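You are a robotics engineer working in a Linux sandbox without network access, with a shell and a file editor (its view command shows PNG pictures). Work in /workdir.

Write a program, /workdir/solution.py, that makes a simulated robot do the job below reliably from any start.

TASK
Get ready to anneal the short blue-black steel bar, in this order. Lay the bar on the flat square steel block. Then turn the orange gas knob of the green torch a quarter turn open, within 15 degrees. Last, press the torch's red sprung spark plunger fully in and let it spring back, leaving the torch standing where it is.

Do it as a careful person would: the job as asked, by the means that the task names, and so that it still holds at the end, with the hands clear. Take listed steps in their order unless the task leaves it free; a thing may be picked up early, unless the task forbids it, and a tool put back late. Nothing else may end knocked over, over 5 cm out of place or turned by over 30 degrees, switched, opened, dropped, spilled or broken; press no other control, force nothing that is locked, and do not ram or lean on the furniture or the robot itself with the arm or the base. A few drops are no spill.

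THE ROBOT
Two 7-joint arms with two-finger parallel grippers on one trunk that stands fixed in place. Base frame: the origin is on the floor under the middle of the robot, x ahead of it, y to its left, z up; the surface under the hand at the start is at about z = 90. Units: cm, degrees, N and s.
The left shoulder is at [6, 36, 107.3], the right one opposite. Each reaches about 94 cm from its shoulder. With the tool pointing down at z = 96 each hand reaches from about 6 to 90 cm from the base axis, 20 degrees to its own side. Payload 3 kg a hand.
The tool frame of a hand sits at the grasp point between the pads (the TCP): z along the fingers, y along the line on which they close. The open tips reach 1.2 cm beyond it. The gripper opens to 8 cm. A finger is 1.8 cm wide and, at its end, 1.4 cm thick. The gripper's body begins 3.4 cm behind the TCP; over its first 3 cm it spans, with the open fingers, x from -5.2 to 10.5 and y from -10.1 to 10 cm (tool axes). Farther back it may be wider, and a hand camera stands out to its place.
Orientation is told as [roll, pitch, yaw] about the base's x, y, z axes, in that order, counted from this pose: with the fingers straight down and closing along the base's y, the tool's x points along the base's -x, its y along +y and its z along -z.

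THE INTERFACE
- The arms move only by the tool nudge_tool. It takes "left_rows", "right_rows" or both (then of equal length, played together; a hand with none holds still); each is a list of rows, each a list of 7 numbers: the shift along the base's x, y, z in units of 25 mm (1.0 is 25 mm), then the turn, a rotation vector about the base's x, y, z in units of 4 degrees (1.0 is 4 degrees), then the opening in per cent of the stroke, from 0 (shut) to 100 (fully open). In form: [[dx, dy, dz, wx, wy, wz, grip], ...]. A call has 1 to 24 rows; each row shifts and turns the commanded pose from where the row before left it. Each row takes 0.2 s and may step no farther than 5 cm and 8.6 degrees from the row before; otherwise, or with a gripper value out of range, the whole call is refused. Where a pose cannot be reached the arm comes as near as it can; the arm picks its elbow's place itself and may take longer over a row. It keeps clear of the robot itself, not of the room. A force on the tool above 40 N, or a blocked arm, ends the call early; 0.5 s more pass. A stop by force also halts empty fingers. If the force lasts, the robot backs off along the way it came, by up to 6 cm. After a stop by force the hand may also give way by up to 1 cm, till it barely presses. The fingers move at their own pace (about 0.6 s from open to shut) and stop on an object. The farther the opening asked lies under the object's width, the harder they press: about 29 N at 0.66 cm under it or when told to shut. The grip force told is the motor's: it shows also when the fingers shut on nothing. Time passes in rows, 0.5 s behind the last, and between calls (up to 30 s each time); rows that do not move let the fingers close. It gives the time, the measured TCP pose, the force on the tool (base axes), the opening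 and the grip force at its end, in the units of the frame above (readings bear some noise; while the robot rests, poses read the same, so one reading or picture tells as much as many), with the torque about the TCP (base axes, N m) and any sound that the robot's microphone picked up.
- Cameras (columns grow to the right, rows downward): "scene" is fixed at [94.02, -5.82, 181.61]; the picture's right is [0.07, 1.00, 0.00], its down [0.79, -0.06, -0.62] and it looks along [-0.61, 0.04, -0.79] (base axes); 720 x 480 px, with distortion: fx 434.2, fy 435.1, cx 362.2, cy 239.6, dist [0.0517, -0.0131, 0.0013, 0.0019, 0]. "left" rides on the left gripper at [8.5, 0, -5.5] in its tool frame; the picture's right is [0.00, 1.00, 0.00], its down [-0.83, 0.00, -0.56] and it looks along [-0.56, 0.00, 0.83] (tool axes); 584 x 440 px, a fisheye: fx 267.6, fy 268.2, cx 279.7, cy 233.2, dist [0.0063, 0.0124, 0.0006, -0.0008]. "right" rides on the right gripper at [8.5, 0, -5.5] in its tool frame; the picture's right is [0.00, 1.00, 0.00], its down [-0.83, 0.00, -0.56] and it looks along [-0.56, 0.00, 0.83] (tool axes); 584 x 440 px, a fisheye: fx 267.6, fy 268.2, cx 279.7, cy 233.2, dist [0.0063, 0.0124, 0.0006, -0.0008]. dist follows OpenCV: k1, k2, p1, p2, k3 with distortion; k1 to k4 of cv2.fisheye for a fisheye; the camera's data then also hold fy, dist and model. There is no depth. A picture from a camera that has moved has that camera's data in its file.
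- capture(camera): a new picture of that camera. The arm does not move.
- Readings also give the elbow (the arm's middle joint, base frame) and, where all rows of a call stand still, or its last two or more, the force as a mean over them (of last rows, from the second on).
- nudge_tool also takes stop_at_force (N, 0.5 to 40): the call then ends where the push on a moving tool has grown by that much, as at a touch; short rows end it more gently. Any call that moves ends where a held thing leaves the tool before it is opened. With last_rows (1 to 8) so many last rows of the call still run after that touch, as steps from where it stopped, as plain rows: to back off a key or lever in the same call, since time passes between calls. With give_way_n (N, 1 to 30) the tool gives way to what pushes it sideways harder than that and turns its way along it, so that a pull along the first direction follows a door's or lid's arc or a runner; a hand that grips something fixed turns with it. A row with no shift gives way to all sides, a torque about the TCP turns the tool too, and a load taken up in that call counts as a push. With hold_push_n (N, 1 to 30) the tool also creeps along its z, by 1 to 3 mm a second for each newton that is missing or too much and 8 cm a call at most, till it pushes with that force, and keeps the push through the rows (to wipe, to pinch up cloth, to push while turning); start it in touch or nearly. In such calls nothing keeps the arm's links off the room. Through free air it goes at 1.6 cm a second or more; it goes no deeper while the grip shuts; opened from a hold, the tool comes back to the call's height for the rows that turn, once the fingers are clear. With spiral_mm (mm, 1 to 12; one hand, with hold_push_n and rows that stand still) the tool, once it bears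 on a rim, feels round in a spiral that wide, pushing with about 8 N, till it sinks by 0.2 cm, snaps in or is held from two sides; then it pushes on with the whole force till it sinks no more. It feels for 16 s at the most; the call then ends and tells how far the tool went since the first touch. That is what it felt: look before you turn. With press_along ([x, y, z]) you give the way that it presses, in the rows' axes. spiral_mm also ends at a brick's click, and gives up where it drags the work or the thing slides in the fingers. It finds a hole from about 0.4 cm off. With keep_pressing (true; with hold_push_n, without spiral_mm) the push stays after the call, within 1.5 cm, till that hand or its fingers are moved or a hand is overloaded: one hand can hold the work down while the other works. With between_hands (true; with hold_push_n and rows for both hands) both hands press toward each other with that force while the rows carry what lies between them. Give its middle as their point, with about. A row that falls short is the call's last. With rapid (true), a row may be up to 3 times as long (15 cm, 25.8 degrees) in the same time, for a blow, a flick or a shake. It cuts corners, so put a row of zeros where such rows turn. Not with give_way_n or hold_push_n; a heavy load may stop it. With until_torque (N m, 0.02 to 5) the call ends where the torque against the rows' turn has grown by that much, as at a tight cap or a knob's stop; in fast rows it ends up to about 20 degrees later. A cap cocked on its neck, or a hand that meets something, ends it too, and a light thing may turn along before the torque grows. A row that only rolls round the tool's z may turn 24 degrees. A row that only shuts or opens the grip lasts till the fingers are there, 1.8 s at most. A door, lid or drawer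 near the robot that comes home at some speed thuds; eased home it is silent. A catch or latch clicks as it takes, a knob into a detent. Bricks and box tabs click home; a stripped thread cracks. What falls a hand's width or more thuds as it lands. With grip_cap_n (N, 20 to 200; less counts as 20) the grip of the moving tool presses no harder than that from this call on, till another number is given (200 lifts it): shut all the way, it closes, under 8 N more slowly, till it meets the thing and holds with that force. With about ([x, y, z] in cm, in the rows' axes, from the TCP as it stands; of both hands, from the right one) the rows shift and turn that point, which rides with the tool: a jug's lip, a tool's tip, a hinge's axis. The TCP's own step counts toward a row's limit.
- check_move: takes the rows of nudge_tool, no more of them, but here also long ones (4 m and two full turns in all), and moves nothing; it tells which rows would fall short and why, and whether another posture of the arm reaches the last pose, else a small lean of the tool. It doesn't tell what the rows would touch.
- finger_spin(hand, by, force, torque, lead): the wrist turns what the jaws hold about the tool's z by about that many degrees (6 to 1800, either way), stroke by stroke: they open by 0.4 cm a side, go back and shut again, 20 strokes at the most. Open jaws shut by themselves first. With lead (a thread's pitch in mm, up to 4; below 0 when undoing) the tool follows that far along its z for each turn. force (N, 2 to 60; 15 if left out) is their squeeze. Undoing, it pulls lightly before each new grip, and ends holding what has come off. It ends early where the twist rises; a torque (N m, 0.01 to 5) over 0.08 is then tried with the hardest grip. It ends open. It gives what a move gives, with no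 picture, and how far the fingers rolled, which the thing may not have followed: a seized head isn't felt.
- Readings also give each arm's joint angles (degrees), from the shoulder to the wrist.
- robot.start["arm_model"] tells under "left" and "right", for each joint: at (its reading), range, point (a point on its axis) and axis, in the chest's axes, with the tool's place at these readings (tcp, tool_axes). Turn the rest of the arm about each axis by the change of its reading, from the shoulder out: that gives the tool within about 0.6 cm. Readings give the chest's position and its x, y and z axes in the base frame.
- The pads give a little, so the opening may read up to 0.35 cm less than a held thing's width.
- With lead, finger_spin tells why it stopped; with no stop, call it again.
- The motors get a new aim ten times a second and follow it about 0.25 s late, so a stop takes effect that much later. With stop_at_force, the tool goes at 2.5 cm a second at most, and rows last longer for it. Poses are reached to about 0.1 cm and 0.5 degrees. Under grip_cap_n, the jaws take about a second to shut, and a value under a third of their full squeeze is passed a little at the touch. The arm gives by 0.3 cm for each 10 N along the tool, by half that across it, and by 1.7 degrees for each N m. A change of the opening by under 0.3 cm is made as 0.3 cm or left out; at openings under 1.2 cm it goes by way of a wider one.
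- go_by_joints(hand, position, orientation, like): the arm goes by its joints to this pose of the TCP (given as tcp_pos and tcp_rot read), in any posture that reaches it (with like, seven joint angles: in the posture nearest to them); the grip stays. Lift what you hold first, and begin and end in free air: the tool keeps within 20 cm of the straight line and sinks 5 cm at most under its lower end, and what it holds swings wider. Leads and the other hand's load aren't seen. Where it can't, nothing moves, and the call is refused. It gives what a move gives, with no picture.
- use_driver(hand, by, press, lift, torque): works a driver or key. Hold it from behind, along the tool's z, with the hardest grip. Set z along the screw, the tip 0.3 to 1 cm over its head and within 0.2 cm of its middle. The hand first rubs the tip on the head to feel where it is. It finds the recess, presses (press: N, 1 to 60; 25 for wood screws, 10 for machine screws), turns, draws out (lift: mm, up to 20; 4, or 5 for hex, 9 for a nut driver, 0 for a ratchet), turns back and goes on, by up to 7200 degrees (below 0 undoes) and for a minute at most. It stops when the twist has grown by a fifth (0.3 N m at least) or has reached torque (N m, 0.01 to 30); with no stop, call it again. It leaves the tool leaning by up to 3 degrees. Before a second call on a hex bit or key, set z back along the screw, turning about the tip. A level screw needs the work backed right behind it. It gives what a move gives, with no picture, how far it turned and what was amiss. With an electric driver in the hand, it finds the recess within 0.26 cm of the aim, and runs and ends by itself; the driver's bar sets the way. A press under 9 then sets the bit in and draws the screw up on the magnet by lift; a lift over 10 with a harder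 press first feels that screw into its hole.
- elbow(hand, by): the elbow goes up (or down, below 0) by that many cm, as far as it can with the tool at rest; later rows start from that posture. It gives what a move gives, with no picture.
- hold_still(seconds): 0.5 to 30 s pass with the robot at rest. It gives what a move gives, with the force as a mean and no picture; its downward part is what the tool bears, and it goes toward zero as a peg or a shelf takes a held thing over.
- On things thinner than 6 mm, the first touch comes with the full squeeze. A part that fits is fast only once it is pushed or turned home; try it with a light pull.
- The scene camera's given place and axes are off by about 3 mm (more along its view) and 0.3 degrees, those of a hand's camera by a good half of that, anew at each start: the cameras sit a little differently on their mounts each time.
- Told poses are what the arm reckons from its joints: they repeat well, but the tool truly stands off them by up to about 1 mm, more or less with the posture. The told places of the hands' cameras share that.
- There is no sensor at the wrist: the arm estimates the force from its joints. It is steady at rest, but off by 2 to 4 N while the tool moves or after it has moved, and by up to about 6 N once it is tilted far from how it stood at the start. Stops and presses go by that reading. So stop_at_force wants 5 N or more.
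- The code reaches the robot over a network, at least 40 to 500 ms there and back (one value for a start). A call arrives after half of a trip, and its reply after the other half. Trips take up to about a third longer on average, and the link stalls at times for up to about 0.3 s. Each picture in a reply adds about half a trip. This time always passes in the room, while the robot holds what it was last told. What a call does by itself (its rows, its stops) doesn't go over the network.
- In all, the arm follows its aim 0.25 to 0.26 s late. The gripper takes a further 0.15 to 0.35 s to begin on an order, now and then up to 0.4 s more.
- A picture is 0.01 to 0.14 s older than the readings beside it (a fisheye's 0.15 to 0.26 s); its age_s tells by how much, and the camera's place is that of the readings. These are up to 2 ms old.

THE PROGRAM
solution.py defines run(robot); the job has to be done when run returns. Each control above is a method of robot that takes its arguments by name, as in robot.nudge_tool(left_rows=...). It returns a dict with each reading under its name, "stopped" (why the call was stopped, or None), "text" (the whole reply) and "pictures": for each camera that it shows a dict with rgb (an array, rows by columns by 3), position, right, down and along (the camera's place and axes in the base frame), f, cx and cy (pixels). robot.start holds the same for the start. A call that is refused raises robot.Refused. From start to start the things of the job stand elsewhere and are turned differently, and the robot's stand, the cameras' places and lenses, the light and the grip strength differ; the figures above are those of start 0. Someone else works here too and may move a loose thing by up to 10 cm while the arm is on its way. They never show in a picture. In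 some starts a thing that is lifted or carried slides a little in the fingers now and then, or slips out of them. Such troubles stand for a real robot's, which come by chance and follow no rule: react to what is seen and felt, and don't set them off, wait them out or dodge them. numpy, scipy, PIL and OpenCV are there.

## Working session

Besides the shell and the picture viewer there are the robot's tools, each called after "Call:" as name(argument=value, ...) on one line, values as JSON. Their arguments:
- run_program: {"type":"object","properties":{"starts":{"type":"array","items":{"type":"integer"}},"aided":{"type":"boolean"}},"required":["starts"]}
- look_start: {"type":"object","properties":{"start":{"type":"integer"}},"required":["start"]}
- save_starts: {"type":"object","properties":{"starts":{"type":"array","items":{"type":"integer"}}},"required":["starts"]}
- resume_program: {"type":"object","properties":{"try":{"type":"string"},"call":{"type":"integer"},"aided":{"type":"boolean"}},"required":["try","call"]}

Start 0 reads:
t: 0.0
left_tcp_pos: [44.24, 19.79, 137.85]
left_tcp_rot: [0.0, 0.2, -0.2]
left_wrist_force: [0.0, 0.0, 0.0]
left_torque: [0.0, 0.0, 0.0]
left_width: 8.0
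left_finger_force: 0.0
left_joint angles: [9.4, -18.1, 10.0, 91.4, 3.2, 106.6, 19.7]
left_elbow: [3.7, 34.9, 139.9]
right_tcp_pos: [41.76, -24.7, 134.95]
right_tcp_rot: [0.1, 0.1, 0.0]
right_wrist_force: [0.0, 0.0, 0.0]
right_torque: [0.0, 0.0, 0.0]
right_width: 8.0
right_finger_force: 0.1
right_joint angles: [8.9, -27.0, 5.7, 104.2, 2.8, 102.8, 14.6]
right_elbow: [-1.11, -36.31, 139.21]
chest position: [-0.0, -0.0, 107.31]
chest axes: [[1.0, -0.0002, 0.0], [0.0002, 1.0, 0.0], [0.0, 0.0, 1.0]]
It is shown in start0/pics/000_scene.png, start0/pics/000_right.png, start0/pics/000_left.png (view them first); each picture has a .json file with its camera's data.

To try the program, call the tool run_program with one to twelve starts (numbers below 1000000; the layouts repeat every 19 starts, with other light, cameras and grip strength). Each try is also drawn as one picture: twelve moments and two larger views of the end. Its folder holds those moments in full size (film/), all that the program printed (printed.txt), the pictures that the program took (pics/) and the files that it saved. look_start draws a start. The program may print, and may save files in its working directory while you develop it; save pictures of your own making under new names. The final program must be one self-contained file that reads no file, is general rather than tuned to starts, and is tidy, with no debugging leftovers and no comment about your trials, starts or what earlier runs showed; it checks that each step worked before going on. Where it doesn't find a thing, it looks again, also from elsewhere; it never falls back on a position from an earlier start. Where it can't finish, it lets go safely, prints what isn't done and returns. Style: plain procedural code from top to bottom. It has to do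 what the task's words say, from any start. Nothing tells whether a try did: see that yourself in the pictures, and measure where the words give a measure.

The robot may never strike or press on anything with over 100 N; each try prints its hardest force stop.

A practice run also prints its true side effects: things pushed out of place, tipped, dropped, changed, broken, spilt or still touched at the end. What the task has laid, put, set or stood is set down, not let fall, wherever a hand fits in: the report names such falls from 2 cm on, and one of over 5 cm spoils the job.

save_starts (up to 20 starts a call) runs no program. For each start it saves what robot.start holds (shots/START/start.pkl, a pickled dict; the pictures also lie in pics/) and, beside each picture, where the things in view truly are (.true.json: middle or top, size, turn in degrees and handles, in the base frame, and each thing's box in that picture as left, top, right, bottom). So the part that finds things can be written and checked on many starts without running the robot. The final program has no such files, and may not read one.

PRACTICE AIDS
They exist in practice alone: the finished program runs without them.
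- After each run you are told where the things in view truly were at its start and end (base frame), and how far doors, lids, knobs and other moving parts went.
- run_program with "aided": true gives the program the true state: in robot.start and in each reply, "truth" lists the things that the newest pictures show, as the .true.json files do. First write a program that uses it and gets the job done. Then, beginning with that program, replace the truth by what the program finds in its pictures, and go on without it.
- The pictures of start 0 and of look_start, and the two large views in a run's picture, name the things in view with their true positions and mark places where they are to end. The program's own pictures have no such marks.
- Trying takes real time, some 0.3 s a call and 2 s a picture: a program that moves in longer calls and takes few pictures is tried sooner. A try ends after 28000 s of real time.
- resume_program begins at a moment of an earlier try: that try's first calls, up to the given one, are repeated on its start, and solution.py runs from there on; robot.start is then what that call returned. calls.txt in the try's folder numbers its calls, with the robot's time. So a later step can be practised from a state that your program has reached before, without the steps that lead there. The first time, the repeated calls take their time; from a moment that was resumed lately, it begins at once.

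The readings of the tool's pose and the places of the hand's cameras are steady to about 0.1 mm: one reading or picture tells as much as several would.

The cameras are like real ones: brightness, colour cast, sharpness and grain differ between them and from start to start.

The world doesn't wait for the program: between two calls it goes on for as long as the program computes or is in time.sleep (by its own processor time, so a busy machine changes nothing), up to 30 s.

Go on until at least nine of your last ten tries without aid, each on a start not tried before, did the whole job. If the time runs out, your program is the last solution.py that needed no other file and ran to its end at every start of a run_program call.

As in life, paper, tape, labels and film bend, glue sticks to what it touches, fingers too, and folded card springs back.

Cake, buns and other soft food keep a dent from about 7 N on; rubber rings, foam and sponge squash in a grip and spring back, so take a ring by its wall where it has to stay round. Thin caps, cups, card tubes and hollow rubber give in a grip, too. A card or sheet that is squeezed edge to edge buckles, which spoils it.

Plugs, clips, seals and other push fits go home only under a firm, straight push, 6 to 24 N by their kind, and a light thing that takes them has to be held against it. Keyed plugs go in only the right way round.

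```bash
cd /workdir; ls -laR . | head -50; cat start0/pics/*.json
```

```text
.:
total 16
drwxr-xr-x  4 agent agent 4096 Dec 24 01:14 .
drwxr-xr-x 22 root  root  4096 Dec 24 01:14 ..
drwxr-xr-x  2 agent agent 4096 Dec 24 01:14 pics
drwxr-xr-x  3 agent agent 4096 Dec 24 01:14 start0

./pics:
total 8
drwxr-xr-x 2 agent agent 4096 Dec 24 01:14 .
drwxr-xr-x 4 agent agent 4096 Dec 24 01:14 ..

./start0:
total 12
drwxr-xr-x 3 agent agent 4096 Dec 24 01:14 .
drwxr-xr-x 4 agent agent 4096 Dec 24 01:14 ..
drwxr-xr-x 2 agent agent 4096 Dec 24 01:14 pics

./start0/pics:
total 1172
drwxr-xr-x 2 agent agent   4096 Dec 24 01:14 .
drwxr-xr-x 3 agent agent   4096 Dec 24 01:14 ..
-rw-r--r-- 1 agent agent    269 Jan  1  1970 000_left.json
-rw-r--r-- 1 agent agent 304833 Jan  1  1970 000_left.png
-rw-r--r-- 1 agent agent    269 Jan  1  1970 000_right.json
-rw-r--r-- 1 agent agent 346452 Jan  1  1970 000_right.png
-rw-r--r-- 1 agent agent    273 Jan  1  1970 000_scene.json
-rw-r--r-- 1 agent agent 520519 Jan  1  1970 000_scene.png
{"position": [35.64, 19.88, 143.34], "right": [0.0022, 1.0, 0.0017], "down": [0.8283, -0.0028, 0.5603], "along": [0.5603, 0.0001, -0.8283], "f": 267.6, "cx": 279.7, "cy": 233.2, "fy": 268.2, "dist": [0.0063, 0.0124, 0.0006, -0.0008], "model": "fisheye", "age_s": 0.179}{"position": [33.34, -24.72, 140.53], "right": [-0.0015, 1.0, 0.0029], "down": [0.8277, -0.0004, 0.5612], "along": [0.5612, 0.0032, -0.8277], "f": 267.6, "cx": 279.7, "cy": 233.2, "fy": 268.2, "dist": [0.0063, 0.0124, 0.0006, -0.0008], "model": "fisheye", "age_s": 0.2}{"position": [94.02, -5.82, 181.61], "right": [0.0728, 0.9973, 0.0], "down": [0.7856, -0.0573, -0.6161], "along": [-0.6144, 0.0448, -0.7877], "f": 434.2, "cx": 362.2, "cy": 239.6, "fy": 435.1, "dist": [0.0517, -0.0131, 0.0013, 0.0019,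 0], "model": "radial", "age_s": 0.045}
```

View /workdir/start0/pics/000_scene.png

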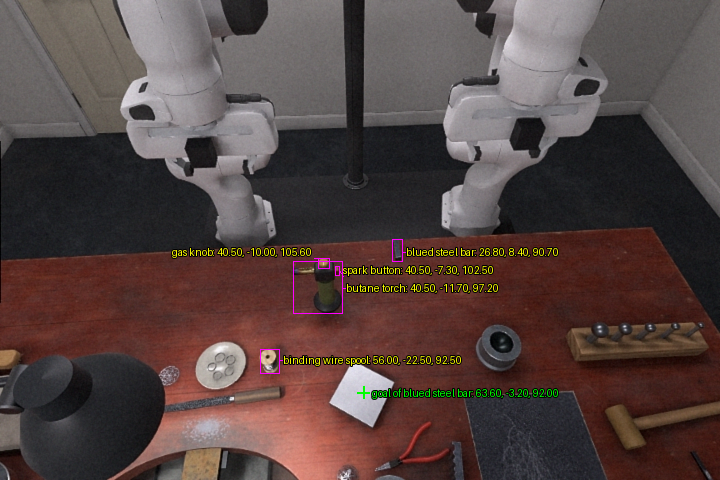

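View /workdir/start0/pics/000_right.png

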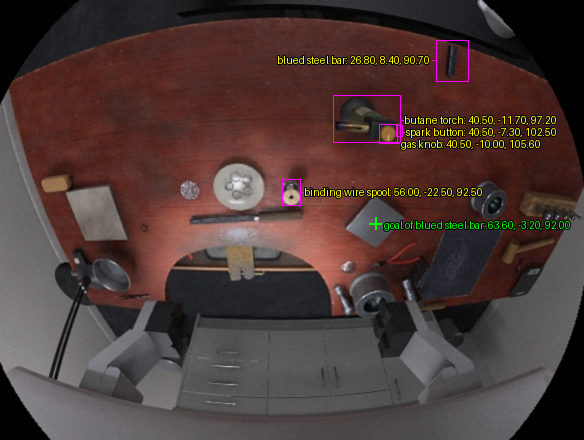

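View /workdir/start0/pics/000_left.png

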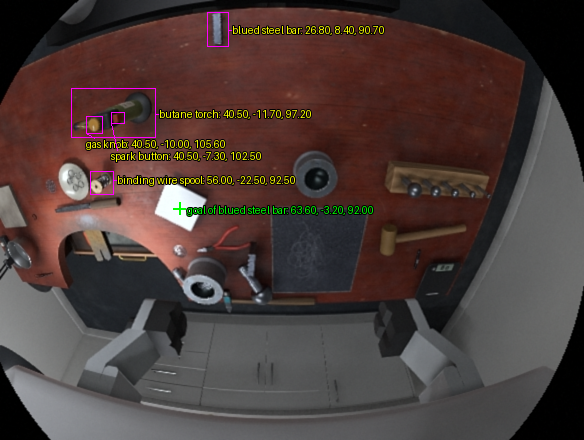

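Call:
save_starts(starts=[0,1,2,3,4,5,6,7,8,9,10,11,12,13,14,15,16,17,18,19])

```text
shots/0: start.pkl, pics/000_scene.true.json, pics/000_right.true.json, pics/000_left.true.json
shots/1: start.pkl, pics/000_scene.true.json, pics/000_right.true.json, pics/000_left.true.json
shots/2: start.pkl, pics/000_scene.true.json, pics/000_right.true.json, pics/000_left.true.json
shots/3: start.pkl, pics/000_scene.true.json, pics/000_right.true.json, pics/000_left.true.json
shots/4: start.pkl, pics/000_scene.true.json, pics/000_right.true.json, pics/000_left.true.json
shots/5: start.pkl, pics/000_scene.true.json, pics/000_right.true.json, pics/000_left.true.json
shots/6: start.pkl, pics/000_scene.true.json, pics/000_right.true.json, pics/000_left.true.json
shots/7: start.pkl, pics/000_scene.true.json, pics/000_right.true.json, pics/000_left.true.json
shots/8: start.pkl, pics/000_scene.true.json, pics/000_right.true.json, pics/000_left.true.json
shots/9: start.pkl, pics/000_scene.true.json, pics/000_right.true.json, pics/000_left.true.json
shots/10: start.pkl, pics/000_scene.true.json, pics/000_right.true.json, pics/000_left.true.json
shots/11: start.pkl, pics/000_scene.true.json, pics/000_right.true.json, pics/000_left.true.json
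shots/12: start.pkl, pics/000_scene.true.json, pics/000_right.true.json, pics/000_left.true.json
shots/13: start.pkl, pics/000_scene.true.json, pics/000_right.true.json, pics/000_left.true.json
shots/14: start.pkl, pics/000_scene.true.json, pics/000_right.true.json, pics/000_left.true.json
shots/15: start.pkl, pics/000_scene.true.json, pics/000_right.true.json, pics/000_left.true.json
shots/16: start.pkl, pics/000_scene.true.json, pics/000_right.true.json, pics/000_left.true.json
shots/17: start.pkl, pics/000_scene.true.json, pics/000_right.true.json, pics/000_left.true.json
shots/18: start.pkl, pics/000_scene.true.json, pics/000_right.true.json, pics/000_left.true.json
shots/19: start.pkl, pics/000_scene.true.json, pics/000_right.true.json, pics/000_left.true.json
```

```bash
cd /workdir; ls -R shots | head -40; cat shots/0/pics/*.true.json; nproc; free -g; python3 -c "import cv2,scipy,numpy,sys;print(cv2.__version__,scipy.__version__,numpy.__version__,sys.version)"; pip list 2>/dev/null
```

```text
shots:
0
1
10
11
12
13
14
15
16
17
18
19
2
3
4
5
6
7
8
9

shots/0:
pics
start.pkl

shots/0/pics:
000_left.json
000_left.png
000_left.true.json
000_right.json
000_right.png
000_right.true.json
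000_scene.json
000_scene.png
000_scene.true.json

shots/1:
pics
start.pkl
{"time_s": 0.0, "things": [{"name": "blued steel bar", "centre": [26.8, 8.4, 90.7], "size": [6.2, 1.5, 1.5], "yaw": -180.0, "tilt": 0, "foot_top_z": [90.0, 91.5], "box": [207, 12, 228, 46]}, {"name": "steel bench block", "top": [63.6, -3.2, 92.0], "size": [8.0, 8.0], "yaw": -38.0}, {"name": "gas knob", "centre": [40.5, -10.0, 105.6], "handles": [[40.5, -10.0, 105.8]], "moves": "turns", "axis": [0.0, 0.0, 1.0], "pivot": [40.5, -10.0, 104.5], "now": 0.0, "shut_open": [0.0, 90.0], "box": [86, 116, 102, 133]}, {"name": "spark button", "centre": [40.5, -7.3, 102.5], "handles": [[40.5, -6.8, 102.5]], "moves": "slides", "axis": [0.0, -1.0, 0.0], "now": -0.0, "shut_open": [0.0, 0.5], "box": [111, 112, 124, 123]}, {"name": "butane torch", "centre": [40.5, -11.7, 97.2], "size": [10.2, 6.8, 14.5], "yaw": -90.0, "tilt": 0, "foot_top_z": [90.0, 104.5], "box": [71, 88, 155, 137]}, {"name": "binding wire spool", "centre": [56.0, -22.5, 92.5], "size": [3.3, 3.3, 5.0], "yaw": -90.0, "tilt": 0, "foot_top_z": [90.0, 95.0], "box": [90, 171, 113, 194]}]}{"time_s": 0.0, "things": [{"name": "blued steel bar", "centre": [26.8, 8.4, 90.7], "size": [6.2, 1.5, 1.5], "yaw": -180.0, "tilt": 0, "foot_top_z": [90.0, 91.5], "box": [436, 40, 468, 81]}, {"name": "steel bench block", "top": [63.6, -3.2, 92.0], "size": [8.0, 8.0], "yaw": -38.0}, {"name": "gas knob", "centre": [40.5, -10.0, 105.6], "handles": [[40.5, -10.0, 105.8]], "moves": "turns", "axis": [0.0, 0.0, 1.0], "pivot": [40.5, -10.0, 104.5], "now": 0.0, "shut_open": [0.0, 90.0], "box": [379, 124, 397, 143]}, {"name": "spark button", "centre": [40.5, -7.3, 102.5], "handles": [[40.5, -6.8, 102.5]], "moves": "slides", "axis": [0.0, -1.0, 0.0], "now": -0.0, "shut_open": [0.0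, 0.5], "box": [396, 125, 402, 136]}, {"name": "butane torch", "centre": [40.5, -11.7, 97.2], "size": [10.2, 6.8, 14.5], "yaw": -90.0, "tilt": 0, "foot_top_z": [90.0, 104.5], "box": [333, 95, 400, 142]}, {"name": "binding wire spool", "centre": [56.0, -22.5, 92.5], "size": [3.3, 3.3, 5.0], "yaw": -90.0, "tilt": 0, "foot_top_z": [90.0, 95.0], "box": [282, 179, 300, 205]}]}{"time_s": 0.0, "things": [{"name": "blued steel bar", "centre": [26.8, 8.4, 90.7], "size": [6.2, 1.5, 1.5], "yaw": -180.0, "tilt": 0, "foot_top_z": [90.0, 91.5], "box": [392, 239, 402, 261]}, {"name": "steel bench block", "top": [63.6, -3.2, 92.0], "size": [8.0, 8.0], "yaw": -38.0}, {"name": "gas knob", "centre": [40.5, -10.0, 105.6], "handles": [[40.5, -10.0, 105.8]], "moves": "turns", "axis": [0.0, 0.0, 1.0], "pivot": [40.5, -10.0, 104.5], "now": 0.0, "shut_open": [0.0, 90.0], "box": [318, 258, 329, 268]}, {"name": "spark button", "centre": [40.5, -7.3, 102.5], "handles": [[40.5, -6.8, 102.5]], "moves": "slides", "axis": [0.0, -1.0, 0.0], "now": -0.0, "shut_open": [0.0, 0.5], "box": [335, 266, 339, 275]}, {"name": "butane torch", "centre": [40.5, -11.7, 97.2], "size": [10.2, 6.8, 14.5], "yaw": -90.0, "tilt": 0, "foot_top_z": [90.0, 104.5], "box": [293, 261, 342, 313]}, {"name": "binding wire spool", "centre": [56.0, -22.5, 92.5], "size": [3.3, 3.3, 5.0], "yaw": -90.0, "tilt": 0, "foot_top_z": [90.0, 95.0], "box": [260, 349, 279, 373]}]}2
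               total        used        free      shared  buff/cache   available
Mem:               3           0           3           0           0           3
Swap:              0           0           0
4.12.0 1.16.1 2.3.5 3.13.15 (main, Aug  5 2026, 12:25:43) [GCC 15.3.0]
```

```bash
cd /workdir; cat > dev_list.py <<'E'
import json,pickle,sys,glob
for s in sorted(int(p.split('/')[1]) for p in glob.glob('shots/*')):
    T={}
    for c in ['scene','left','right']:
        for t in json.load(open(f'shots/{s}/pics/000_{c}.true.json'))['things']:
            T.setdefault(t['name'],dict(t,seen=''))['seen']+=c[0]
    st=pickle.load(open(f'shots/{s}/start.pkl','rb'))
    print('==',s,st['left_tcp_pos'],st['right_tcp_pos'],st['pictures']['scene']['position'],st['chest position'] if 'chest position' in st else '')
    for k,t in T.items():
        t.pop('box',0);t.pop('name');print('   ',k,t)
E
python3 dev_list.py; python3 -c "
import pickle
st=pickle.load(open('shots/0/start.pkl','rb'))
for k,v in st.items():
    if k=='pictures':
        for c,p in v.items(): print(c,{a:(b if a!='rgb' else b.shape) for a,b in p.items()})
    else: print(repr(k),v)
"
```

```text
== 0 [44.24, 19.79, 137.85] [41.76, -24.7, 134.95] [ 94.02  -5.82 181.61] [-0.0, -0.0, 107.31]
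    blued steel bar {'centre': [26.8, 8.4, 90.7], 'size': [6.2, 1.5, 1.5], 'yaw': -180.0, 'tilt': 0, 'foot_top_z': [90.0, 91.5], 'seen': 'slr'}
    steel bench block {'top': [63.6, -3.2, 92.0], 'size': [8.0, 8.0], 'yaw': -38.0, 'seen': 'slr'}
    gas knob {'centre': [40.5, -10.0, 105.6], 'handles': [[40.5, -10.0, 105.8]], 'moves': 'turns', 'axis': [0.0, 0.0, 1.0], 'pivot': [40.5, -10.0, 104.5], 'now': 0.0, 'shut_open': [0.0, 90.0], 'seen': 'slr'}
    spark button {'centre': [40.5, -7.3, 102.5], 'handles': [[40.5, -6.8, 102.5]], 'moves': 'slides', 'axis': [0.0, -1.0, 0.0], 'now': -0.0, 'shut_open': [0.0, 0.5], 'seen': 'slr'}
    butane torch {'centre': [40.5, -11.7, 97.2], 'size': [10.2, 6.8, 14.5], 'yaw': -90.0, 'tilt': 0, 'foot_top_z': [90.0, 104.5], 'seen': 'slr'}
    binding wire spool {'centre': [56.0, -22.5, 92.5], 'size': [3.3, 3.3, 5.0], 'yaw': -90.0, 'tilt': 0, 'foot_top_z': [90.0, 95.0], 'seen': 'slr'}
== 1 [47.85, 7.53, 134.39] [54.44, -35.0, 133.97] [ 95.33 -18.23 181.47] [-0.0, -0.01, 107.3]
    blued steel bar {'centre': [40.3, 8.5, 90.7], 'size': [6.2, 1.5, 1.5], 'yaw': -100.0, 'tilt': 0, 'foot_top_z': [90.0, 91.5], 'seen': 'slr'}
    steel bench block {'top': [65.3, -17.2, 92.0], 'size': [8.0, 8.0], 'yaw': -75.0, 'seen': 'slr'}
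    gas knob {'centre': [45.5, -15.0, 105.6], 'handles': [[45.5, -15.0, 105.8]], 'moves': 'turns', 'axis': [0.0, 0.0, 1.0], 'pivot': [45.5, -15.0, 104.5], 'now': 0.0, 'shut_open': [0.0, 90.0], 'seen': 'slr'}
    spark button {'centre': [45.5, -12.3, 102.5], 'handles': [[45.5, -11.8, 102.5]], 'moves': 'slides', 'axis': [0.0, -1.0, 0.0], 'now': -0.0, 'shut_open': [0.0, 0.5], 'seen': 'slr'}
    binding wire spool {'centre': [61.0, -27.5, 92.5], 'size': [3.3, 3.3, 5.0], 'yaw': -90.0, 'tilt': 0, 'foot_top_z': [90.0, 95.0], 'seen': 'slr'}
    butane torch {'centre': [45.5, -16.7, 97.2], 'size': [10.2, 6.8, 14.5], 'yaw': -90.0, 'tilt': 0, 'foot_top_z': [90.0, 104.5], 'seen': 'slr'}
    silver ring {'centre': [59.3, -36.3, 90.6], 'size': [2.1, 1.9, 0.5], 'yaw': -90.0, 'tilt': 0, 'foot_top_z': [90.4, 90.9], 'seen': 'ssssslllllrrrrr'}
    parts dish {'centre': [60.5, -38.0, 90.9], 'size': [10.4, 9.9, 1.8], 'yaw': -90.0, 'tilt': 0, 'foot_top_z': [90.0, 91.8], 'seen': 'slr'}
    hand file {'centre': [68.0, -37.5, 91.1], 'size': [25.0, 2.2, 2.2], 'yaw': -86.0, 'tilt': 0, 'foot_top_z': [90.0, 92.2], 'seen': 'slr'}
== 2 [39.79, 10.09, 139.62] [44.24, -19.75, 141.49] [ 71.7   56.37 170.95] [-0.01, -0.01, 107.3]
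    blued steel bar {'centre': [48.3, 23.7, 90.7], 'size': [6.2, 1.5, 1.5], 'yaw': 87.0, 'tilt': 0, 'foot_top_z': [90.0, 91.5], 'seen': 'slr'}
    steel bench block {'top': [60.0, -5.6, 92.0], 'size': [8.0, 8.0], 'yaw': -168.0, 'seen': 'slr'}
    gas knob {'centre': [45.5, -15.0, 105.6], 'handles': [[45.5, -15.0, 105.8]], 'moves': 'turns', 'axis': [0.0, 0.0, 1.0], 'pivot': [45.5, -15.0, 104.5], 'now': 0.0, 'shut_open': [0.0, 90.0], 'seen': 'slr'}
    spark button {'centre': [45.5, -12.3, 102.5], 'handles': [[45.5, -11.8, 102.5]], 'moves': 'slides', 'axis': [0.0, -1.0, 0.0], 'now': -0.0, 'shut_open': [0.0, 0.5], 'seen': 'slr'}
    butane torch {'centre': [45.5, -16.7, 97.2], 'size': [10.2, 6.8, 14.5], 'yaw': -90.0, 'tilt': 0, 'foot_top_z': [90.0, 104.5], 'seen': 'slr'}
== 3 [46.02, 15.35, 136.64] [43.45, -21.59, 133.09] [106.61  17.93 175.17] [-0.0, 0.0, 107.3]
    blued steel bar {'centre': [48.9, 7.9, 90.7], 'size': [6.2, 1.5, 1.5], 'yaw': -153.0, 'tilt': 0, 'foot_top_z': [90.0, 91.5], 'seen': 'slr'}
    steel bench block {'top': [74.4, -3.0, 92.0], 'size': [8.0, 8.0], 'yaw': 64.0, 'seen': 'slr'}
    gas knob {'centre': [50.5, -10.0, 105.6], 'handles': [[50.5, -10.0, 105.8]], 'moves': 'turns', 'axis': [0.0, 0.0, 1.0], 'pivot': [50.5, -10.0, 104.5], 'now': 0.0, 'shut_open': [0.0, 90.0], 'seen': 'slr'}
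    spark button {'centre': [50.5, -7.3, 102.5], 'handles': [[50.5, -6.8, 102.5]], 'moves': 'slides', 'axis': [0.0, -1.0, 0.0], 'now': -0.0, 'shut_open': [0.0, 0.5], 'seen': 'slr'}
    butane torch {'centre': [50.5, -11.7, 97.2], 'size': [10.2, 6.8, 14.5], 'yaw': -90.0, 'tilt': 0, 'foot_top_z': [90.0, 104.5], 'seen': 'slr'}
== 4 [44.48, 19.38, 141.18] [43.65, -21.34, 141.25] [ 91.08  -7.14 172.98] [0.01, 0.01, 107.3]
    blued steel bar {'centre': [28.1, 5.6, 90.7], 'size': [6.2, 1.5, 1.5], 'yaw': 108.0, 'tilt': 0, 'foot_top_z': [90.0, 91.5], 'seen': 'slr'}
    steel bench block {'top': [52.6, -1.9, 92.0], 'size': [8.0, 8.0], 'yaw': -46.0, 'seen': 'slr'}
    gas knob {'centre': [40.5, -5.0, 105.6], 'handles': [[40.5, -5.0, 105.8]], 'moves': 'turns', 'axis': [0.0, 0.0, 1.0], 'pivot': [40.5, -5.0, 104.5], 'now': 0.0, 'shut_open': [0.0, 90.0], 'seen': 'slr'}
    spark button {'centre': [40.5, -2.3, 102.5], 'handles': [[40.5, -1.8, 102.5]], 'moves': 'slides', 'axis': [0.0, -1.0, 0.0], 'now': -0.0, 'shut_open': [0.0, 0.5], 'seen': 'slr'}
== 5 [46.91, 12.21, 135.92] [53.61, -33.04, 132.45] [ 98.49 -31.31 171.29] [0.02, -0.01, 107.31]
    blued steel bar {'centre': [41.4, -2.1, 90.7], 'size': [6.2, 1.5, 1.5], 'yaw': 88.0, 'tilt': 0, 'foot_top_z': [90.0, 91.5], 'seen': 'slr'}
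    steel bench block {'top': [62.3, -0.2, 92.0], 'size': [8.0, 8.0], 'yaw': -137.0, 'seen': 'slr'}
    gas knob {'centre': [50.5, -10.0, 105.6], 'handles': [[50.5, -10.0, 105.8]], 'moves': 'turns', 'axis': [0.0, 0.0, 1.0], 'pivot': [50.5, -10.0, 104.5], 'now': 0.0, 'shut_open': [0.0, 90.0], 'seen': 'slr'}
    spark button {'centre': [50.5, -7.3, 102.5], 'handles': [[50.5, -6.8, 102.5]], 'moves': 'slides', 'axis': [0.0, -1.0, 0.0], 'now': -0.0, 'shut_open': [0.0, 0.5], 'seen': 'slr'}
    butane torch {'centre': [50.5, -11.7, 97.2], 'size': [10.2, 6.8, 14.5], 'yaw': -90.0, 'tilt': 0, 'foot_top_z': [90.0, 104.5], 'seen': 'slr'}
    silver ring {'centre': [63.5, -33.7, 90.6], 'size': [2.2, 1.9, 0.5], 'yaw': -90.0, 'tilt': 0, 'foot_top_z': [90.4, 90.9], 'seen': 'slr'}
    binding wire spool {'centre': [66.0, -22.5, 92.5], 'size': [3.3, 3.3, 5.0], 'yaw': -90.0, 'tilt': 0, 'foot_top_z': [90.0, 95.0], 'seen': 'slr'}
    parts dish {'centre': [65.5, -33.0, 90.9], 'size': [10.4, 9.9, 1.8], 'yaw': -90.0, 'tilt': 0, 'foot_top_z': [90.0, 91.8], 'seen': 'slr'}
== 6 [41.56, 25.06, 140.52] [46.67, -13.31, 136.23] [ 92.64  26.1  178.33] [0.01, -0.02, 107.28]
    blued steel bar {'centre': [35.9, 31.4, 90.7], 'size': [6.2, 1.5, 1.5], 'yaw': 14.0, 'tilt': 0, 'foot_top_z': [90.0, 91.5], 'seen': 'slr'}
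    steel bench block {'top': [62.6, 13.2, 92.0], 'size': [8.0, 8.0], 'yaw': -150.0, 'seen': 'slr'}
    gas knob {'centre': [45.5, -10.0, 105.6], 'handles': [[45.5, -10.0, 105.8]], 'moves': 'turns', 'axis': [0.0, 0.0, 1.0], 'pivot': [45.5, -10.0, 104.5], 'now': 0.0, 'shut_open': [0.0, 90.0], 'seen': 'slr'}
    spark button {'centre': [45.5, -7.3, 102.5], 'handles': [[45.5, -6.8, 102.5]], 'moves': 'slides', 'axis': [0.0, -1.0, 0.0], 'now': -0.0, 'shut_open': [0.0, 0.5], 'seen': 'slr'}
    butane torch {'centre': [45.5, -11.7, 97.2], 'size': [10.2, 6.8, 14.5], 'yaw': -90.0, 'tilt': 0, 'foot_top_z': [90.0, 104.5], 'seen': 'slr'}
== 7 [40.66, 26.37, 141.84] [47.03, -11.99, 137.84] [ 71.69  71.28 155.9 ] [0.01, 0.01, 107.3]
    blued steel bar {'centre': [49.2, 23.9, 90.7], 'size': [6.2, 1.5, 1.5], 'yaw': -89.0, 'tilt': 0, 'foot_top_z': [90.0, 91.5], 'seen': 'slr'}
    steel bench block {'top': [63.8, 18.6, 92.0], 'size': [8.0, 8.0], 'yaw': 72.0, 'seen': 'slr'}
    gas knob {'centre': [50.5, -5.0, 105.6], 'handles': [[50.5, -5.0, 105.8]], 'moves': 'turns', 'axis': [0.0, 0.0, 1.0], 'pivot': [50.5, -5.0, 104.5], 'now': 0.0, 'shut_open': [0.0, 90.0], 'seen': 'slr'}
    spark button {'centre': [50.5, -2.3, 102.5], 'handles': [[50.5, -1.8, 102.5]], 'moves': 'slides', 'axis': [0.0, -1.0, 0.0], 'now': -0.0, 'shut_open': [0.0, 0.5], 'seen': 'slr'}
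    butane torch {'centre': [50.5, -6.7, 97.2], 'size': [10.2, 6.8, 14.5], 'yaw': -90.0, 'tilt': 0, 'foot_top_z': [90.0, 104.5], 'seen': 'slr'}
== 8 [45.22, 17.62, 139.33] [42.21, -23.94, 141.14] [105.18  -7.75 170.15] [0.0, 0.0, 107.29]
    blued steel bar {'centre': [29.9, 7.8, 90.7], 'size': [6.2, 1.5, 1.5], 'yaw': 147.0, 'tilt': 0, 'foot_top_z': [90.0, 91.5], 'seen': 'slr'}
    steel bench block {'top': [63.0, -9.9, 92.0], 'size': [8.0, 8.0], 'yaw': 113.0, 'seen': 'slr'}
    gas knob {'centre': [40.5, -10.0, 105.6], 'handles': [[40.5, -10.0, 105.8]], 'moves': 'turns', 'axis': [0.0, 0.0, 1.0], 'pivot': [40.5, -10.0, 104.5], 'now': 0.0, 'shut_open': [0.0, 90.0], 'seen': 'slr'}
    spark button {'centre': [40.5, -7.3, 102.5], 'handles': [[40.5, -6.8, 102.5]], 'moves': 'slides', 'axis': [0.0, -1.0, 0.0], 'now': -0.0, 'shut_open': [0.0, 0.5], 'seen': 'slr'}
== 9 [44.33, 19.74, 140.47] [45.61, -16.49, 139.65] [119.43  15.95 162.82] [-0.0, -0.01, 107.3]
    blued steel bar {'centre': [46.2, 26.3, 90.7], 'size': [6.2, 1.5, 1.5], 'yaw': 98.0, 'tilt': 0, 'foot_top_z': [90.0, 91.5], 'seen': 'slr'}
    steel bench block {'top': [72.4, 0.5, 92.0], 'size': [8.0, 8.0], 'yaw': 25.0, 'seen': 'slr'}
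    gas knob {'centre': [50.5, -5.0, 105.6], 'handles': [[50.5, -5.0, 105.8]], 'moves': 'turns', 'axis': [0.0, 0.0, 1.0], 'pivot': [50.5, -5.0, 104.5], 'now': 0.0, 'shut_open': [0.0, 90.0], 'seen': 'slr'}
    spark button {'centre': [50.5, -2.3, 102.5], 'handles': [[50.5, -1.8, 102.5]], 'moves': 'slides', 'axis': [0.0, -1.0, 0.0], 'now': -0.0, 'shut_open': [0.0, 0.5], 'seen': 'slr'}
    butane torch {'centre': [50.5, -6.7, 97.2], 'size': [10.2, 6.8, 14.5], 'yaw': -90.0, 'tilt': 0, 'foot_top_z': [90.0, 104.5], 'seen': 'slr'}
== 10 [44.42, 19.47, 135.29] [48.32, -27.27, 138.73] [107.74 -17.47 156.41] [-0.0, 0.02, 107.29]
    blued steel bar {'centre': [41.4, 6.4, 90.7], 'size': [6.2, 1.5, 1.5], 'yaw': 9.0, 'tilt': 0, 'foot_top_z': [90.0, 91.5], 'seen': 'slr'}
    steel bench block {'top': [59.3, 0.2, 92.0], 'size': [8.0, 8.0], 'yaw': 12.0, 'seen': 'slr'}
    gas knob {'centre': [45.5, -10.0, 105.6], 'handles': [[45.5, -10.0, 105.8]], 'moves': 'turns', 'axis': [0.0, 0.0, 1.0], 'pivot': [45.5, -10.0, 104.5], 'now': 0.0, 'shut_open': [0.0, 90.0], 'seen': 'slr'}
    spark button {'centre': [45.5, -7.3, 102.5], 'handles': [[45.5, -6.8, 102.5]], 'moves': 'slides', 'axis': [0.0, -1.0, 0.0], 'now': -0.0, 'shut_open': [0.0, 0.5], 'seen': 'slr'}
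== 11 [53.83, 20.34, 135.37] [48.26, -22.79, 134.25] [105.47 -10.93 177.41] [0.01, -0.0, 107.3]
    blued steel bar {'centre': [44.4, 17.6, 90.7], 'size': [6.2, 1.5, 1.5], 'yaw': -138.0, 'tilt': 0, 'foot_top_z': [90.0, 91.5], 'seen': 'slr'}
    steel bench block {'top': [72.5, -5.7, 92.0], 'size': [8.0, 8.0], 'yaw': 5.0, 'seen': 'slr'}
    gas knob {'centre': [50.5, -10.0, 105.6], 'handles': [[50.5, -10.0, 105.8]], 'moves': 'turns', 'axis': [0.0, 0.0, 1.0], 'pivot': [50.5, -10.0, 104.5], 'now': 0.0, 'shut_open': [0.0, 90.0], 'seen': 'slr'}
    spark button {'centre': [50.5, -7.3, 102.5], 'handles': [[50.5, -6.8, 102.5]], 'moves': 'slides', 'axis': [0.0, -1.0, 0.0], 'now': -0.0, 'shut_open': [0.0, 0.5], 'seen': 'slr'}
    butane torch {'centre': [50.5, -11.7, 97.2], 'size': [10.2, 6.8, 14.5], 'yaw': -90.0, 'tilt': 0, 'foot_top_z': [90.0, 104.5], 'seen': 'slr'}
== 12 [44.87, 18.53, 138.2] [45.24, -17.56, 134.96] [ 18.88  78.38 156.45] [-0.01, 0.0, 107.29]
    blued steel bar {'centre': [31.0, 26.9, 90.7], 'size': [6.2, 1.5, 1.5], 'yaw': -78.0, 'tilt': 0, 'foot_top_z': [90.0, 91.5], 'seen': 'slr'}
    steel bench block {'top': [54.3, -1.4, 92.0], 'size': [8.0, 8.0], 'yaw': -79.0, 'seen': 'slr'}
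    gas knob {'centre': [40.5, -10.0, 105.6], 'handles': [[40.5, -10.0, 105.8]], 'moves': 'turns', 'axis': [0.0, 0.0, 1.0], 'pivot': [40.5, -10.0, 104.5], 'now': 0.0, 'shut_open': [0.0, 90.0], 'seen': 'slr'}
    spark button {'centre': [40.5, -7.3, 102.5], 'handles': [[40.5, -6.8, 102.5]], 'moves': 'slides', 'axis': [0.0, -1.0, 0.0], 'now': -0.0, 'shut_open': [0.0, 0.5], 'seen': 'slr'}
    butane torch {'centre': [40.5, -11.7, 97.2], 'size': [10.2, 6.8, 14.5], 'yaw': -90.0, 'tilt': 0, 'foot_top_z': [90.0, 104.5], 'seen': 'slr'}
    binding wire spool {'centre': [56.0, -22.5, 92.5], 'size': [3.3, 3.3, 5.0], 'yaw': -90.0, 'tilt': 0, 'foot_top_z': [90.0, 95.0], 'seen': 'slr'}
== 13 [49.6, 30.9, 135.76] [39.46, -11.38, 139.68] [107.48  21.12 175.26] [-0.01, -0.02, 107.3]
    blued steel bar {'centre': [49.6, 37.0, 90.7], 'size': [6.2, 1.5, 1.5], 'yaw': 20.0, 'tilt': 0, 'foot_top_z': [90.0, 91.5], 'seen': 'slr'}
    steel bench block {'top': [66.8, 14.1, 92.0], 'size': [8.0, 8.0], 'yaw': 166.0, 'seen': 'slr'}
    gas knob {'centre': [50.5, -5.0, 105.6], 'handles': [[50.5, -5.0, 105.8]], 'moves': 'turns', 'axis': [0.0, 0.0, 1.0], 'pivot': [50.5, -5.0, 104.5], 'now': 0.0, 'shut_open': [0.0, 90.0], 'seen': 'slr'}
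    spark button {'centre': [50.5, -2.3, 102.5], 'handles': [[50.5, -1.8, 102.5]], 'moves': 'slides', 'axis': [0.0, -1.0, 0.0], 'now': -0.0, 'shut_open': [0.0, 0.5], 'seen': 'slr'}
    butane torch {'centre': [50.5, -6.7, 97.2], 'size': [10.2, 6.8, 14.5], 'yaw': -90.0, 'tilt': 0, 'foot_top_z': [90.0, 104.5], 'seen': 'slr'}
== 14 [45.57, 16.63, 138.58] [45.74, -16.08, 135.66] [ 96.89  18.07 173.75] [-0.02, -0.0, 107.3]
    blued steel bar {'centre': [34.3, 9.3, 90.7], 'size': [6.2, 1.5, 1.5], 'yaw': -10.0, 'tilt': 0, 'foot_top_z': [90.0, 91.5], 'seen': 'slr'}
    steel bench block {'top': [62.4, 3.4, 92.0], 'size': [8.0, 8.0], 'yaw': -132.0, 'seen': 'slr'}
    gas knob {'centre': [45.5, -5.0, 105.6], 'handles': [[45.5, -5.0, 105.8]], 'moves': 'turns', 'axis': [0.0, 0.0, 1.0], 'pivot': [45.5, -5.0, 104.5], 'now': 0.0, 'shut_open': [0.0, 90.0], 'seen': 'slr'}
    spark button {'centre': [45.5, -2.3, 102.5], 'handles': [[45.5, -1.8, 102.5]], 'moves': 'slides', 'axis': [0.0, -1.0, 0.0], 'now': -0.0, 'shut_open': [0.0, 0.5], 'seen': 'slr'}
    butane torch {'centre': [45.5, -6.7, 97.2], 'size': [10.2, 6.8, 14.5], 'yaw': -90.0, 'tilt': 0, 'foot_top_z': [90.0, 104.5], 'seen': 'slr'}
== 15 [38.63, 13.93, 141.6] [46.87, -23.8, 141.16] [101.05 -26.96 171.58] [-0.01, -0.01, 107.3]
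    blued steel bar {'centre': [37.2, -2.0, 90.7], 'size': [6.2, 1.5, 1.5], 'yaw': 125.0, 'tilt': 0, 'foot_top_z': [90.0, 91.5], 'seen': 'slr'}
    steel bench block {'top': [63.6, -11.9, 92.0], 'size': [8.0, 8.0], 'yaw': 69.0, 'seen': 'slr'}
    gas knob {'centre': [45.5, -10.0, 105.6], 'handles': [[45.5, -10.0, 105.8]], 'moves': 'turns', 'axis': [0.0, 0.0, 1.0], 'pivot': [45.5, -10.0, 104.5], 'now': 0.0, 'shut_open': [0.0, 90.0], 'seen': 'slr'}
    spark button {'centre': [45.5, -7.3, 102.5], 'handles': [[45.5, -6.8, 102.5]], 'moves': 'slides', 'axis': [0.0, -1.0, 0.0], 'now': -0.0, 'shut_open': [0.0, 0.5], 'seen': 'slr'}
== 16 [49.11, 22.03, 133.27] [54.51, -19.92, 134.11] [ 90.41  11.49 178.06] [-0.01, -0.01, 107.31]
    blued steel bar {'centre': [44.2, 31.2, 90.7], 'size': [6.2, 1.5, 1.5], 'yaw': -51.0, 'tilt': 0, 'foot_top_z': [90.0, 91.5], 'seen': 'slr'}
    steel bench block {'top': [49.0, 12.4, 92.0], 'size': [8.0, 8.0], 'yaw': 58.0, 'seen': 'ssllrr'}
    gas knob {'centre': [40.5, -10.0, 105.6], 'handles': [[40.5, -10.0, 105.8]], 'moves': 'turns', 'axis': [0.0, 0.0, 1.0], 'pivot': [40.5, -10.0, 104.5], 'now': 0.0, 'shut_open': [0.0, 90.0], 'seen': 'slr'}
    spark button {'centre': [40.5, -7.3, 102.5], 'handles': [[40.5, -6.8, 102.5]], 'moves': 'slides', 'axis': [0.0, -1.0, 0.0], 'now': -0.0, 'shut_open': [0.0, 0.5], 'seen': 'slr'}
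    butane torch {'centre': [40.5, -11.7, 97.2], 'size': [10.2, 6.8, 14.5], 'yaw': -90.0, 'tilt': 0, 'foot_top_z': [90.0, 104.5], 'seen': 'slr'}
    medium doming die {'centre': [56.0, 27.0, 92.6], 'size': [8.7, 8.7, 5.2], 'yaw': -90.0, 'tilt': 0, 'foot_top_z': [90.0, 95.2], 'seen': 'slr'}
    binding wire spool {'centre': [56.0, -22.5, 92.5], 'size': [3.3, 3.3, 5.0], 'yaw': -90.0, 'tilt': 0, 'foot_top_z': [90.0, 95.0], 'seen': 'slr'}
    hand file {'centre': [63.0, -32.5, 91.1], 'size': [25.0, 2.2, 2.2], 'yaw': -86.0, 'tilt': 0, 'foot_top_z': [90.0, 92.2], 'seen': 'slr'}
    medium ball punch {'centre': [56.0, 46.6, 95.5], 'size': [3.2, 3.2, 9.4], 'yaw': -90.0, 'tilt': 180, 'foot_top_z': [90.8, 100.2], 'seen': 'slr'}
    silver ring {'centre': [54.3, -31.3, 90.6], 'size': [2.1, 1.9, 0.5], 'yaw': -90.0, 'tilt': 0, 'foot_top_z': [90.4, 90.9], 'seen': 'slr'}
== 17 [43.99, 20.43, 134.01] [47.63, -9.4, 131.81] [ 97.35  16.06 173.26] [0.0, 0.01, 107.32]
    blued steel bar {'centre': [43.0, 29.0, 90.7], 'size': [6.2, 1.5, 1.5], 'yaw': 107.0, 'tilt': 0, 'foot_top_z': [90.0, 91.5], 'seen': 'slr'}
    steel bench block {'top': [58.0, 8.1, 92.0], 'size': [8.0, 8.0], 'yaw': -16.0, 'seen': 'slr'}
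    gas knob {'centre': [45.5, -5.0, 105.6], 'handles': [[45.5, -5.0, 105.8]], 'moves': 'turns', 'axis': [0.0, 0.0, 1.0], 'pivot': [45.5, -5.0, 104.5], 'now': 0.0, 'shut_open': [0.0, 90.0], 'seen': 'slr'}
    spark button {'centre': [45.5, -2.3, 102.5], 'handles': [[45.5, -1.8, 102.5]], 'moves': 'slides', 'axis': [0.0, -1.0, 0.0], 'now': -0.0, 'shut_open': [0.0, 0.5], 'seen': 'slr'}
    butane torch {'centre': [45.5, -6.7, 97.2], 'size': [10.2, 6.8, 14.5], 'yaw': -90.0, 'tilt': 0, 'foot_top_z': [90.0, 104.5], 'seen': 'slr'}
    binding wire spool {'centre': [61.0, -17.5, 92.5], 'size': [3.3, 3.3, 5.0], 'yaw': -90.0, 'tilt': 0, 'foot_top_z': [90.0, 95.0], 'seen': 'slr'}
== 18 [49.31, 22.22, 136.82] [49.61, -24.06, 136.14] [ 91.28  -9.45 176.75] [0.0, -0.01, 107.31]
    blued steel bar {'centre': [42.6, 21.8, 90.7], 'size': [6.2, 1.5, 1.5], 'yaw': -51.0, 'tilt': 0, 'foot_top_z': [90.0, 91.5], 'seen': 'slr'}
    steel bench block {'top': [55.5, -9.6, 92.0], 'size': [8.0, 8.0], 'yaw': -178.0, 'seen': 'slr'}
    gas knob {'centre': [40.5, -10.0, 105.6], 'handles': [[40.5, -10.0, 105.8]], 'moves': 'turns', 'axis': [0.0, 0.0, 1.0], 'pivot': [40.5, -10.0, 104.5], 'now': 0.0, 'shut_open': [0.0, 90.0], 'seen': 'slr'}
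    spark button {'centre': [40.5, -7.3, 102.5], 'handles': [[40.5, -6.8, 102.5]], 'moves': 'slides', 'axis': [0.0, -1.0, 0.0], 'now': -0.0, 'shut_open': [0.0, 0.5], 'seen': 'slr'}
    butane torch {'centre': [40.5, -11.7, 97.2], 'size': [10.2, 6.8, 14.5], 'yaw': -90.0, 'tilt': 0, 'foot_top_z': [90.0, 104.5], 'seen': 'slr'}
    binding wire spool {'centre': [56.0, -22.5, 92.5], 'size': [3.3, 3.3, 5.0], 'yaw': -90.0, 'tilt': 0, 'foot_top_z': [90.0, 95.0], 'seen': 'slr'}
== 19 [53.17, 21.75, 135.86] [40.76, -26.36, 136.63] [ 85.88  -7.27 188.05] [0.0, -0.02, 107.3]
    blued steel bar {'centre': [26.8, 8.4, 90.7], 'size': [6.2, 1.5, 1.5], 'yaw': -180.0, 'tilt': 0, 'foot_top_z': [90.0, 91.5], 'seen': 'slr'}
    steel bench block {'top': [63.6, -3.2, 92.0], 'size': [8.0, 8.0], 'yaw': -38.0, 'seen': 'slr'}
    gas knob {'centre': [40.5, -10.0, 105.6], 'handles': [[40.5, -10.0, 105.8]], 'moves': 'turns', 'axis': [0.0, 0.0, 1.0], 'pivot': [40.5, -10.0, 104.5], 'now': 0.0, 'shut_open': [0.0, 90.0], 'seen': 'slr'}
    spark button {'centre': [40.5, -7.3, 102.5], 'handles': [[40.5, -6.8, 102.5]], 'moves': 'slides', 'axis': [0.0, -1.0, 0.0], 'now': -0.0, 'shut_open': [0.0, 0.5], 'seen': 'slr'}
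    butane torch {'centre': [40.5, -11.7, 97.2], 'size': [10.2, 6.8, 14.5], 'yaw': -90.0, 'tilt': 0, 'foot_top_z': [90.0, 104.5], 'seen': 'slr'}
    medium doming die {'centre': [56.0, 27.0, 92.6], 'size': [8.7, 8.7, 5.2], 'yaw': -90.0, 'tilt': 0, 'foot_top_z': [90.0, 95.2], 'seen': 'slr'}
'stopped' None
'text' t: 0.0
left_tcp_pos: [44.24, 19.79, 137.85]
left_tcp_rot: [0.0, 0.2, -0.2]
left_wrist_force: [0.0, 0.0, 0.0]
left_torque: [0.0, 0.0, 0.0]
left_width: 8.0
left_finger_force: 0.0
left_joint angles: [9.4, -18.1, 10.0, 91.4, 3.2, 106.6, 19.7]
left_elbow: [3.7, 34.9, 139.9]
right_tcp_pos: [41.76, -24.7, 134.95]
right_tcp_rot: [0.1, 0.1, 0.0]
right_wrist_force: [0.0, 0.0, 0.0]
right_torque: [0.0, 0.0, 0.0]
right_width: 8.0
right_finger_force: 0.1
right_joint angles: [8.9, -27.0, 5.7, 104.2, 2.8, 102.8, 14.6]
right_elbow: [-1.11, -36.31, 139.21]
chest position: [-0.0, -0.0, 107.31]
chest axes: [[1.0, -0.0002, 0.0], [0.0002, 1.0, 0.0], [0.0, 0.0, 1.0]]
't' 0.0
'left_tcp_pos' [44.24, 19.79, 137.85]
'left_tcp_rot' [0.0, 0.2, -0.2]
'left_wrist_force' [0.0, 0.0, 0.0]
'left_torque' [0.0, 0.0, 0.0]
'left_width' 8.0
'left_finger_force' 0.0
'left_joint angles' [9.4, -18.1, 10.0, 91.4, 3.2, 106.6, 19.7]
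'left_elbow' [3.7, 34.9, 139.9]
'right_tcp_pos' [41.76, -24.7, 134.95]
'right_tcp_rot' [0.1, 0.1, 0.0]
'right_wrist_force' [0.0, 0.0, 0.0]
'right_torque' [0.0, 0.0, 0.0]
'right_width' 8.0
'right_finger_force' 0.1
'right_joint angles' [8.9, -27.0, 5.7, 104.2, 2.8, 102.8, 14.6]
'right_elbow' [-1.11, -36.31, 139.21]
'chest position' [-0.0, -0.0, 107.31]
'chest axes' [[1.0, -0.0002, 0.0], [0.0002, 1.0, 0.0], [0.0, 0.0, 1.0]]
scene {'position': array([ 94.02,  -5.82, 181.61]), 'right': array([0.0728, 0.9973, 0.    ]), 'down': array([ 0.7856, -0.0573, -0.6161]), 'along': array([-0.6144,  0.0448, -0.7877]), 'f': 434.2, 'cx': 362.2, 'cy': 239.6, 'fy': 435.1, 'dist': array([ 0.0517, -0.0131,  0.0013,  0.0019,  0.    ]), 'model': 'radial', 'age_s': 0.045, 'rgb': (480, 720, 3)}
right {'position': array([ 33.34, -24.72, 140.53]), 'right': array([-0.0015,  1.    ,  0.0029]), 'down': array([ 8.277e-01, -4.000e-04,  5.612e-01]), 'along': array([ 0.5612,  0.0032, -0.8277]), 'f': 267.6, 'cx': 279.7, 'cy': 233.2, 'fy': 268.2, 'dist': array([ 0.0063,  0.0124,  0.0006, -0.0008]), 'model': 'fisheye', 'age_s': 0.2, 'rgb': (440, 584, 3)}
left {'position': array([ 35.64,  19.88, 143.34]), 'right': array([0.0022, 1.    , 0.0017]), 'down': array([ 0.8283, -0.0028,  0.5603]), 'along': array([ 5.603e-01,  1.000e-04, -8.283e-01]), 'f': 267.6, 'cx': 279.7, 'cy': 233.2, 'fy': 268.2, 'dist': array([ 0.0063,  0.0124,  0.0006, -0.0008]), 'model': 'fisheye', 'age_s': 0.179, 'rgb': (440, 584, 3)}
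'arm_model' {'left': {'at': [9.44, -18.06, 9.99, 91.41, 3.25, 106.58, 19.7], 'range': [[-164.0, 164.0], [-99.0, 99.0], [-164.0, 164.0], [6.0, 174.0], [-164.0, 164.0], [-33.0, 179.0], [-209.0, 119.0]], 'point': [[6.0, 36.0, 0.0], [6.0, 36.0, 0.0], [-3.66, 37.61, 30.04], [3.72, 34.93, 32.56], [36.04, 22.77, 51.28], [36.04, 22.77, 51.28], [44.27, 19.78, 40.55]], 'axis': [[0.0, 0.0, -1.0], [0.164, 0.9865, 0.0], [0.3058, -0.0508, -0.9507], [0.3243, 0.9444, 0.0538], [-0.9024, 0.3259, -0.2818], [0.3398, 0.9405, -0.0005], [0.0037, -0.0008, 1.0]], 'slides': [False, False, False, False, False, False, False], 'tcp': [44.24, 19.79, 30.55], 'tool_axes': [[-1.0, 0.0029, 0.0037], [0.0029, 1.0, 0.0008], [-0.0037, 0.0008, -1.0]]}, 'right': {'at': [8.85, -27.04, 5.74, 104.19, 2.8, 102.81, 14.55], 'range': [[-164.0, 164.0], [-99.0, 99.0], [-164.0, 164.0], [6.0, 174.0], [-164.0, 164.0], [-33.0, 179.0], [-209.0, 119.0]], 'point': [[6.0, -36.0, 0.0], [6.0, -36.0, 0.0], [-8.19, -38.21, 28.15], [-1.1, -36.27, 31.88], [33.31, -26.94, 48.37], [33.31, -26.94, 48.37], [41.8, -24.7, 37.65]], 'axis': [[0.0, 0.0, 1.0], [-0.1539, 0.9881, 0.0], [-0.4491, -0.07, 0.8907], [-0.2412, 0.9694, -0.0455], [0.9441, 0.2452, 0.2201], [-0.2519, 0.9678, 0.0021], [-0.0022, 0.0016, -1.0]], 'slides': [False, False, False, False, False, False, False], 'tcp': [41.78, -24.69, 27.65], 'tool_axes': [[-1.0, -0.0007, 0.0022], [-0.0007, 1.0, 0.0016], [-0.0022, 0.0016, -1.0]]}}
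```

```bash
cd /workdir; mkdir -p v; python3 -c "
import cv2,numpy as np
for k in range(4):
    ims=[cv2.imread(f'shots/{s}/pics/000_scene.png') if s<20 else np.zeros((480,720,3),np.uint8) for s in range(k*6,k*6+6)]
    cv2.imwrite(f'v/sc{k}.png',np.vstack([np.hstack(ims[i*2:i*2+2]) for i in range(3)]))
"
```

```text
(no output)
```

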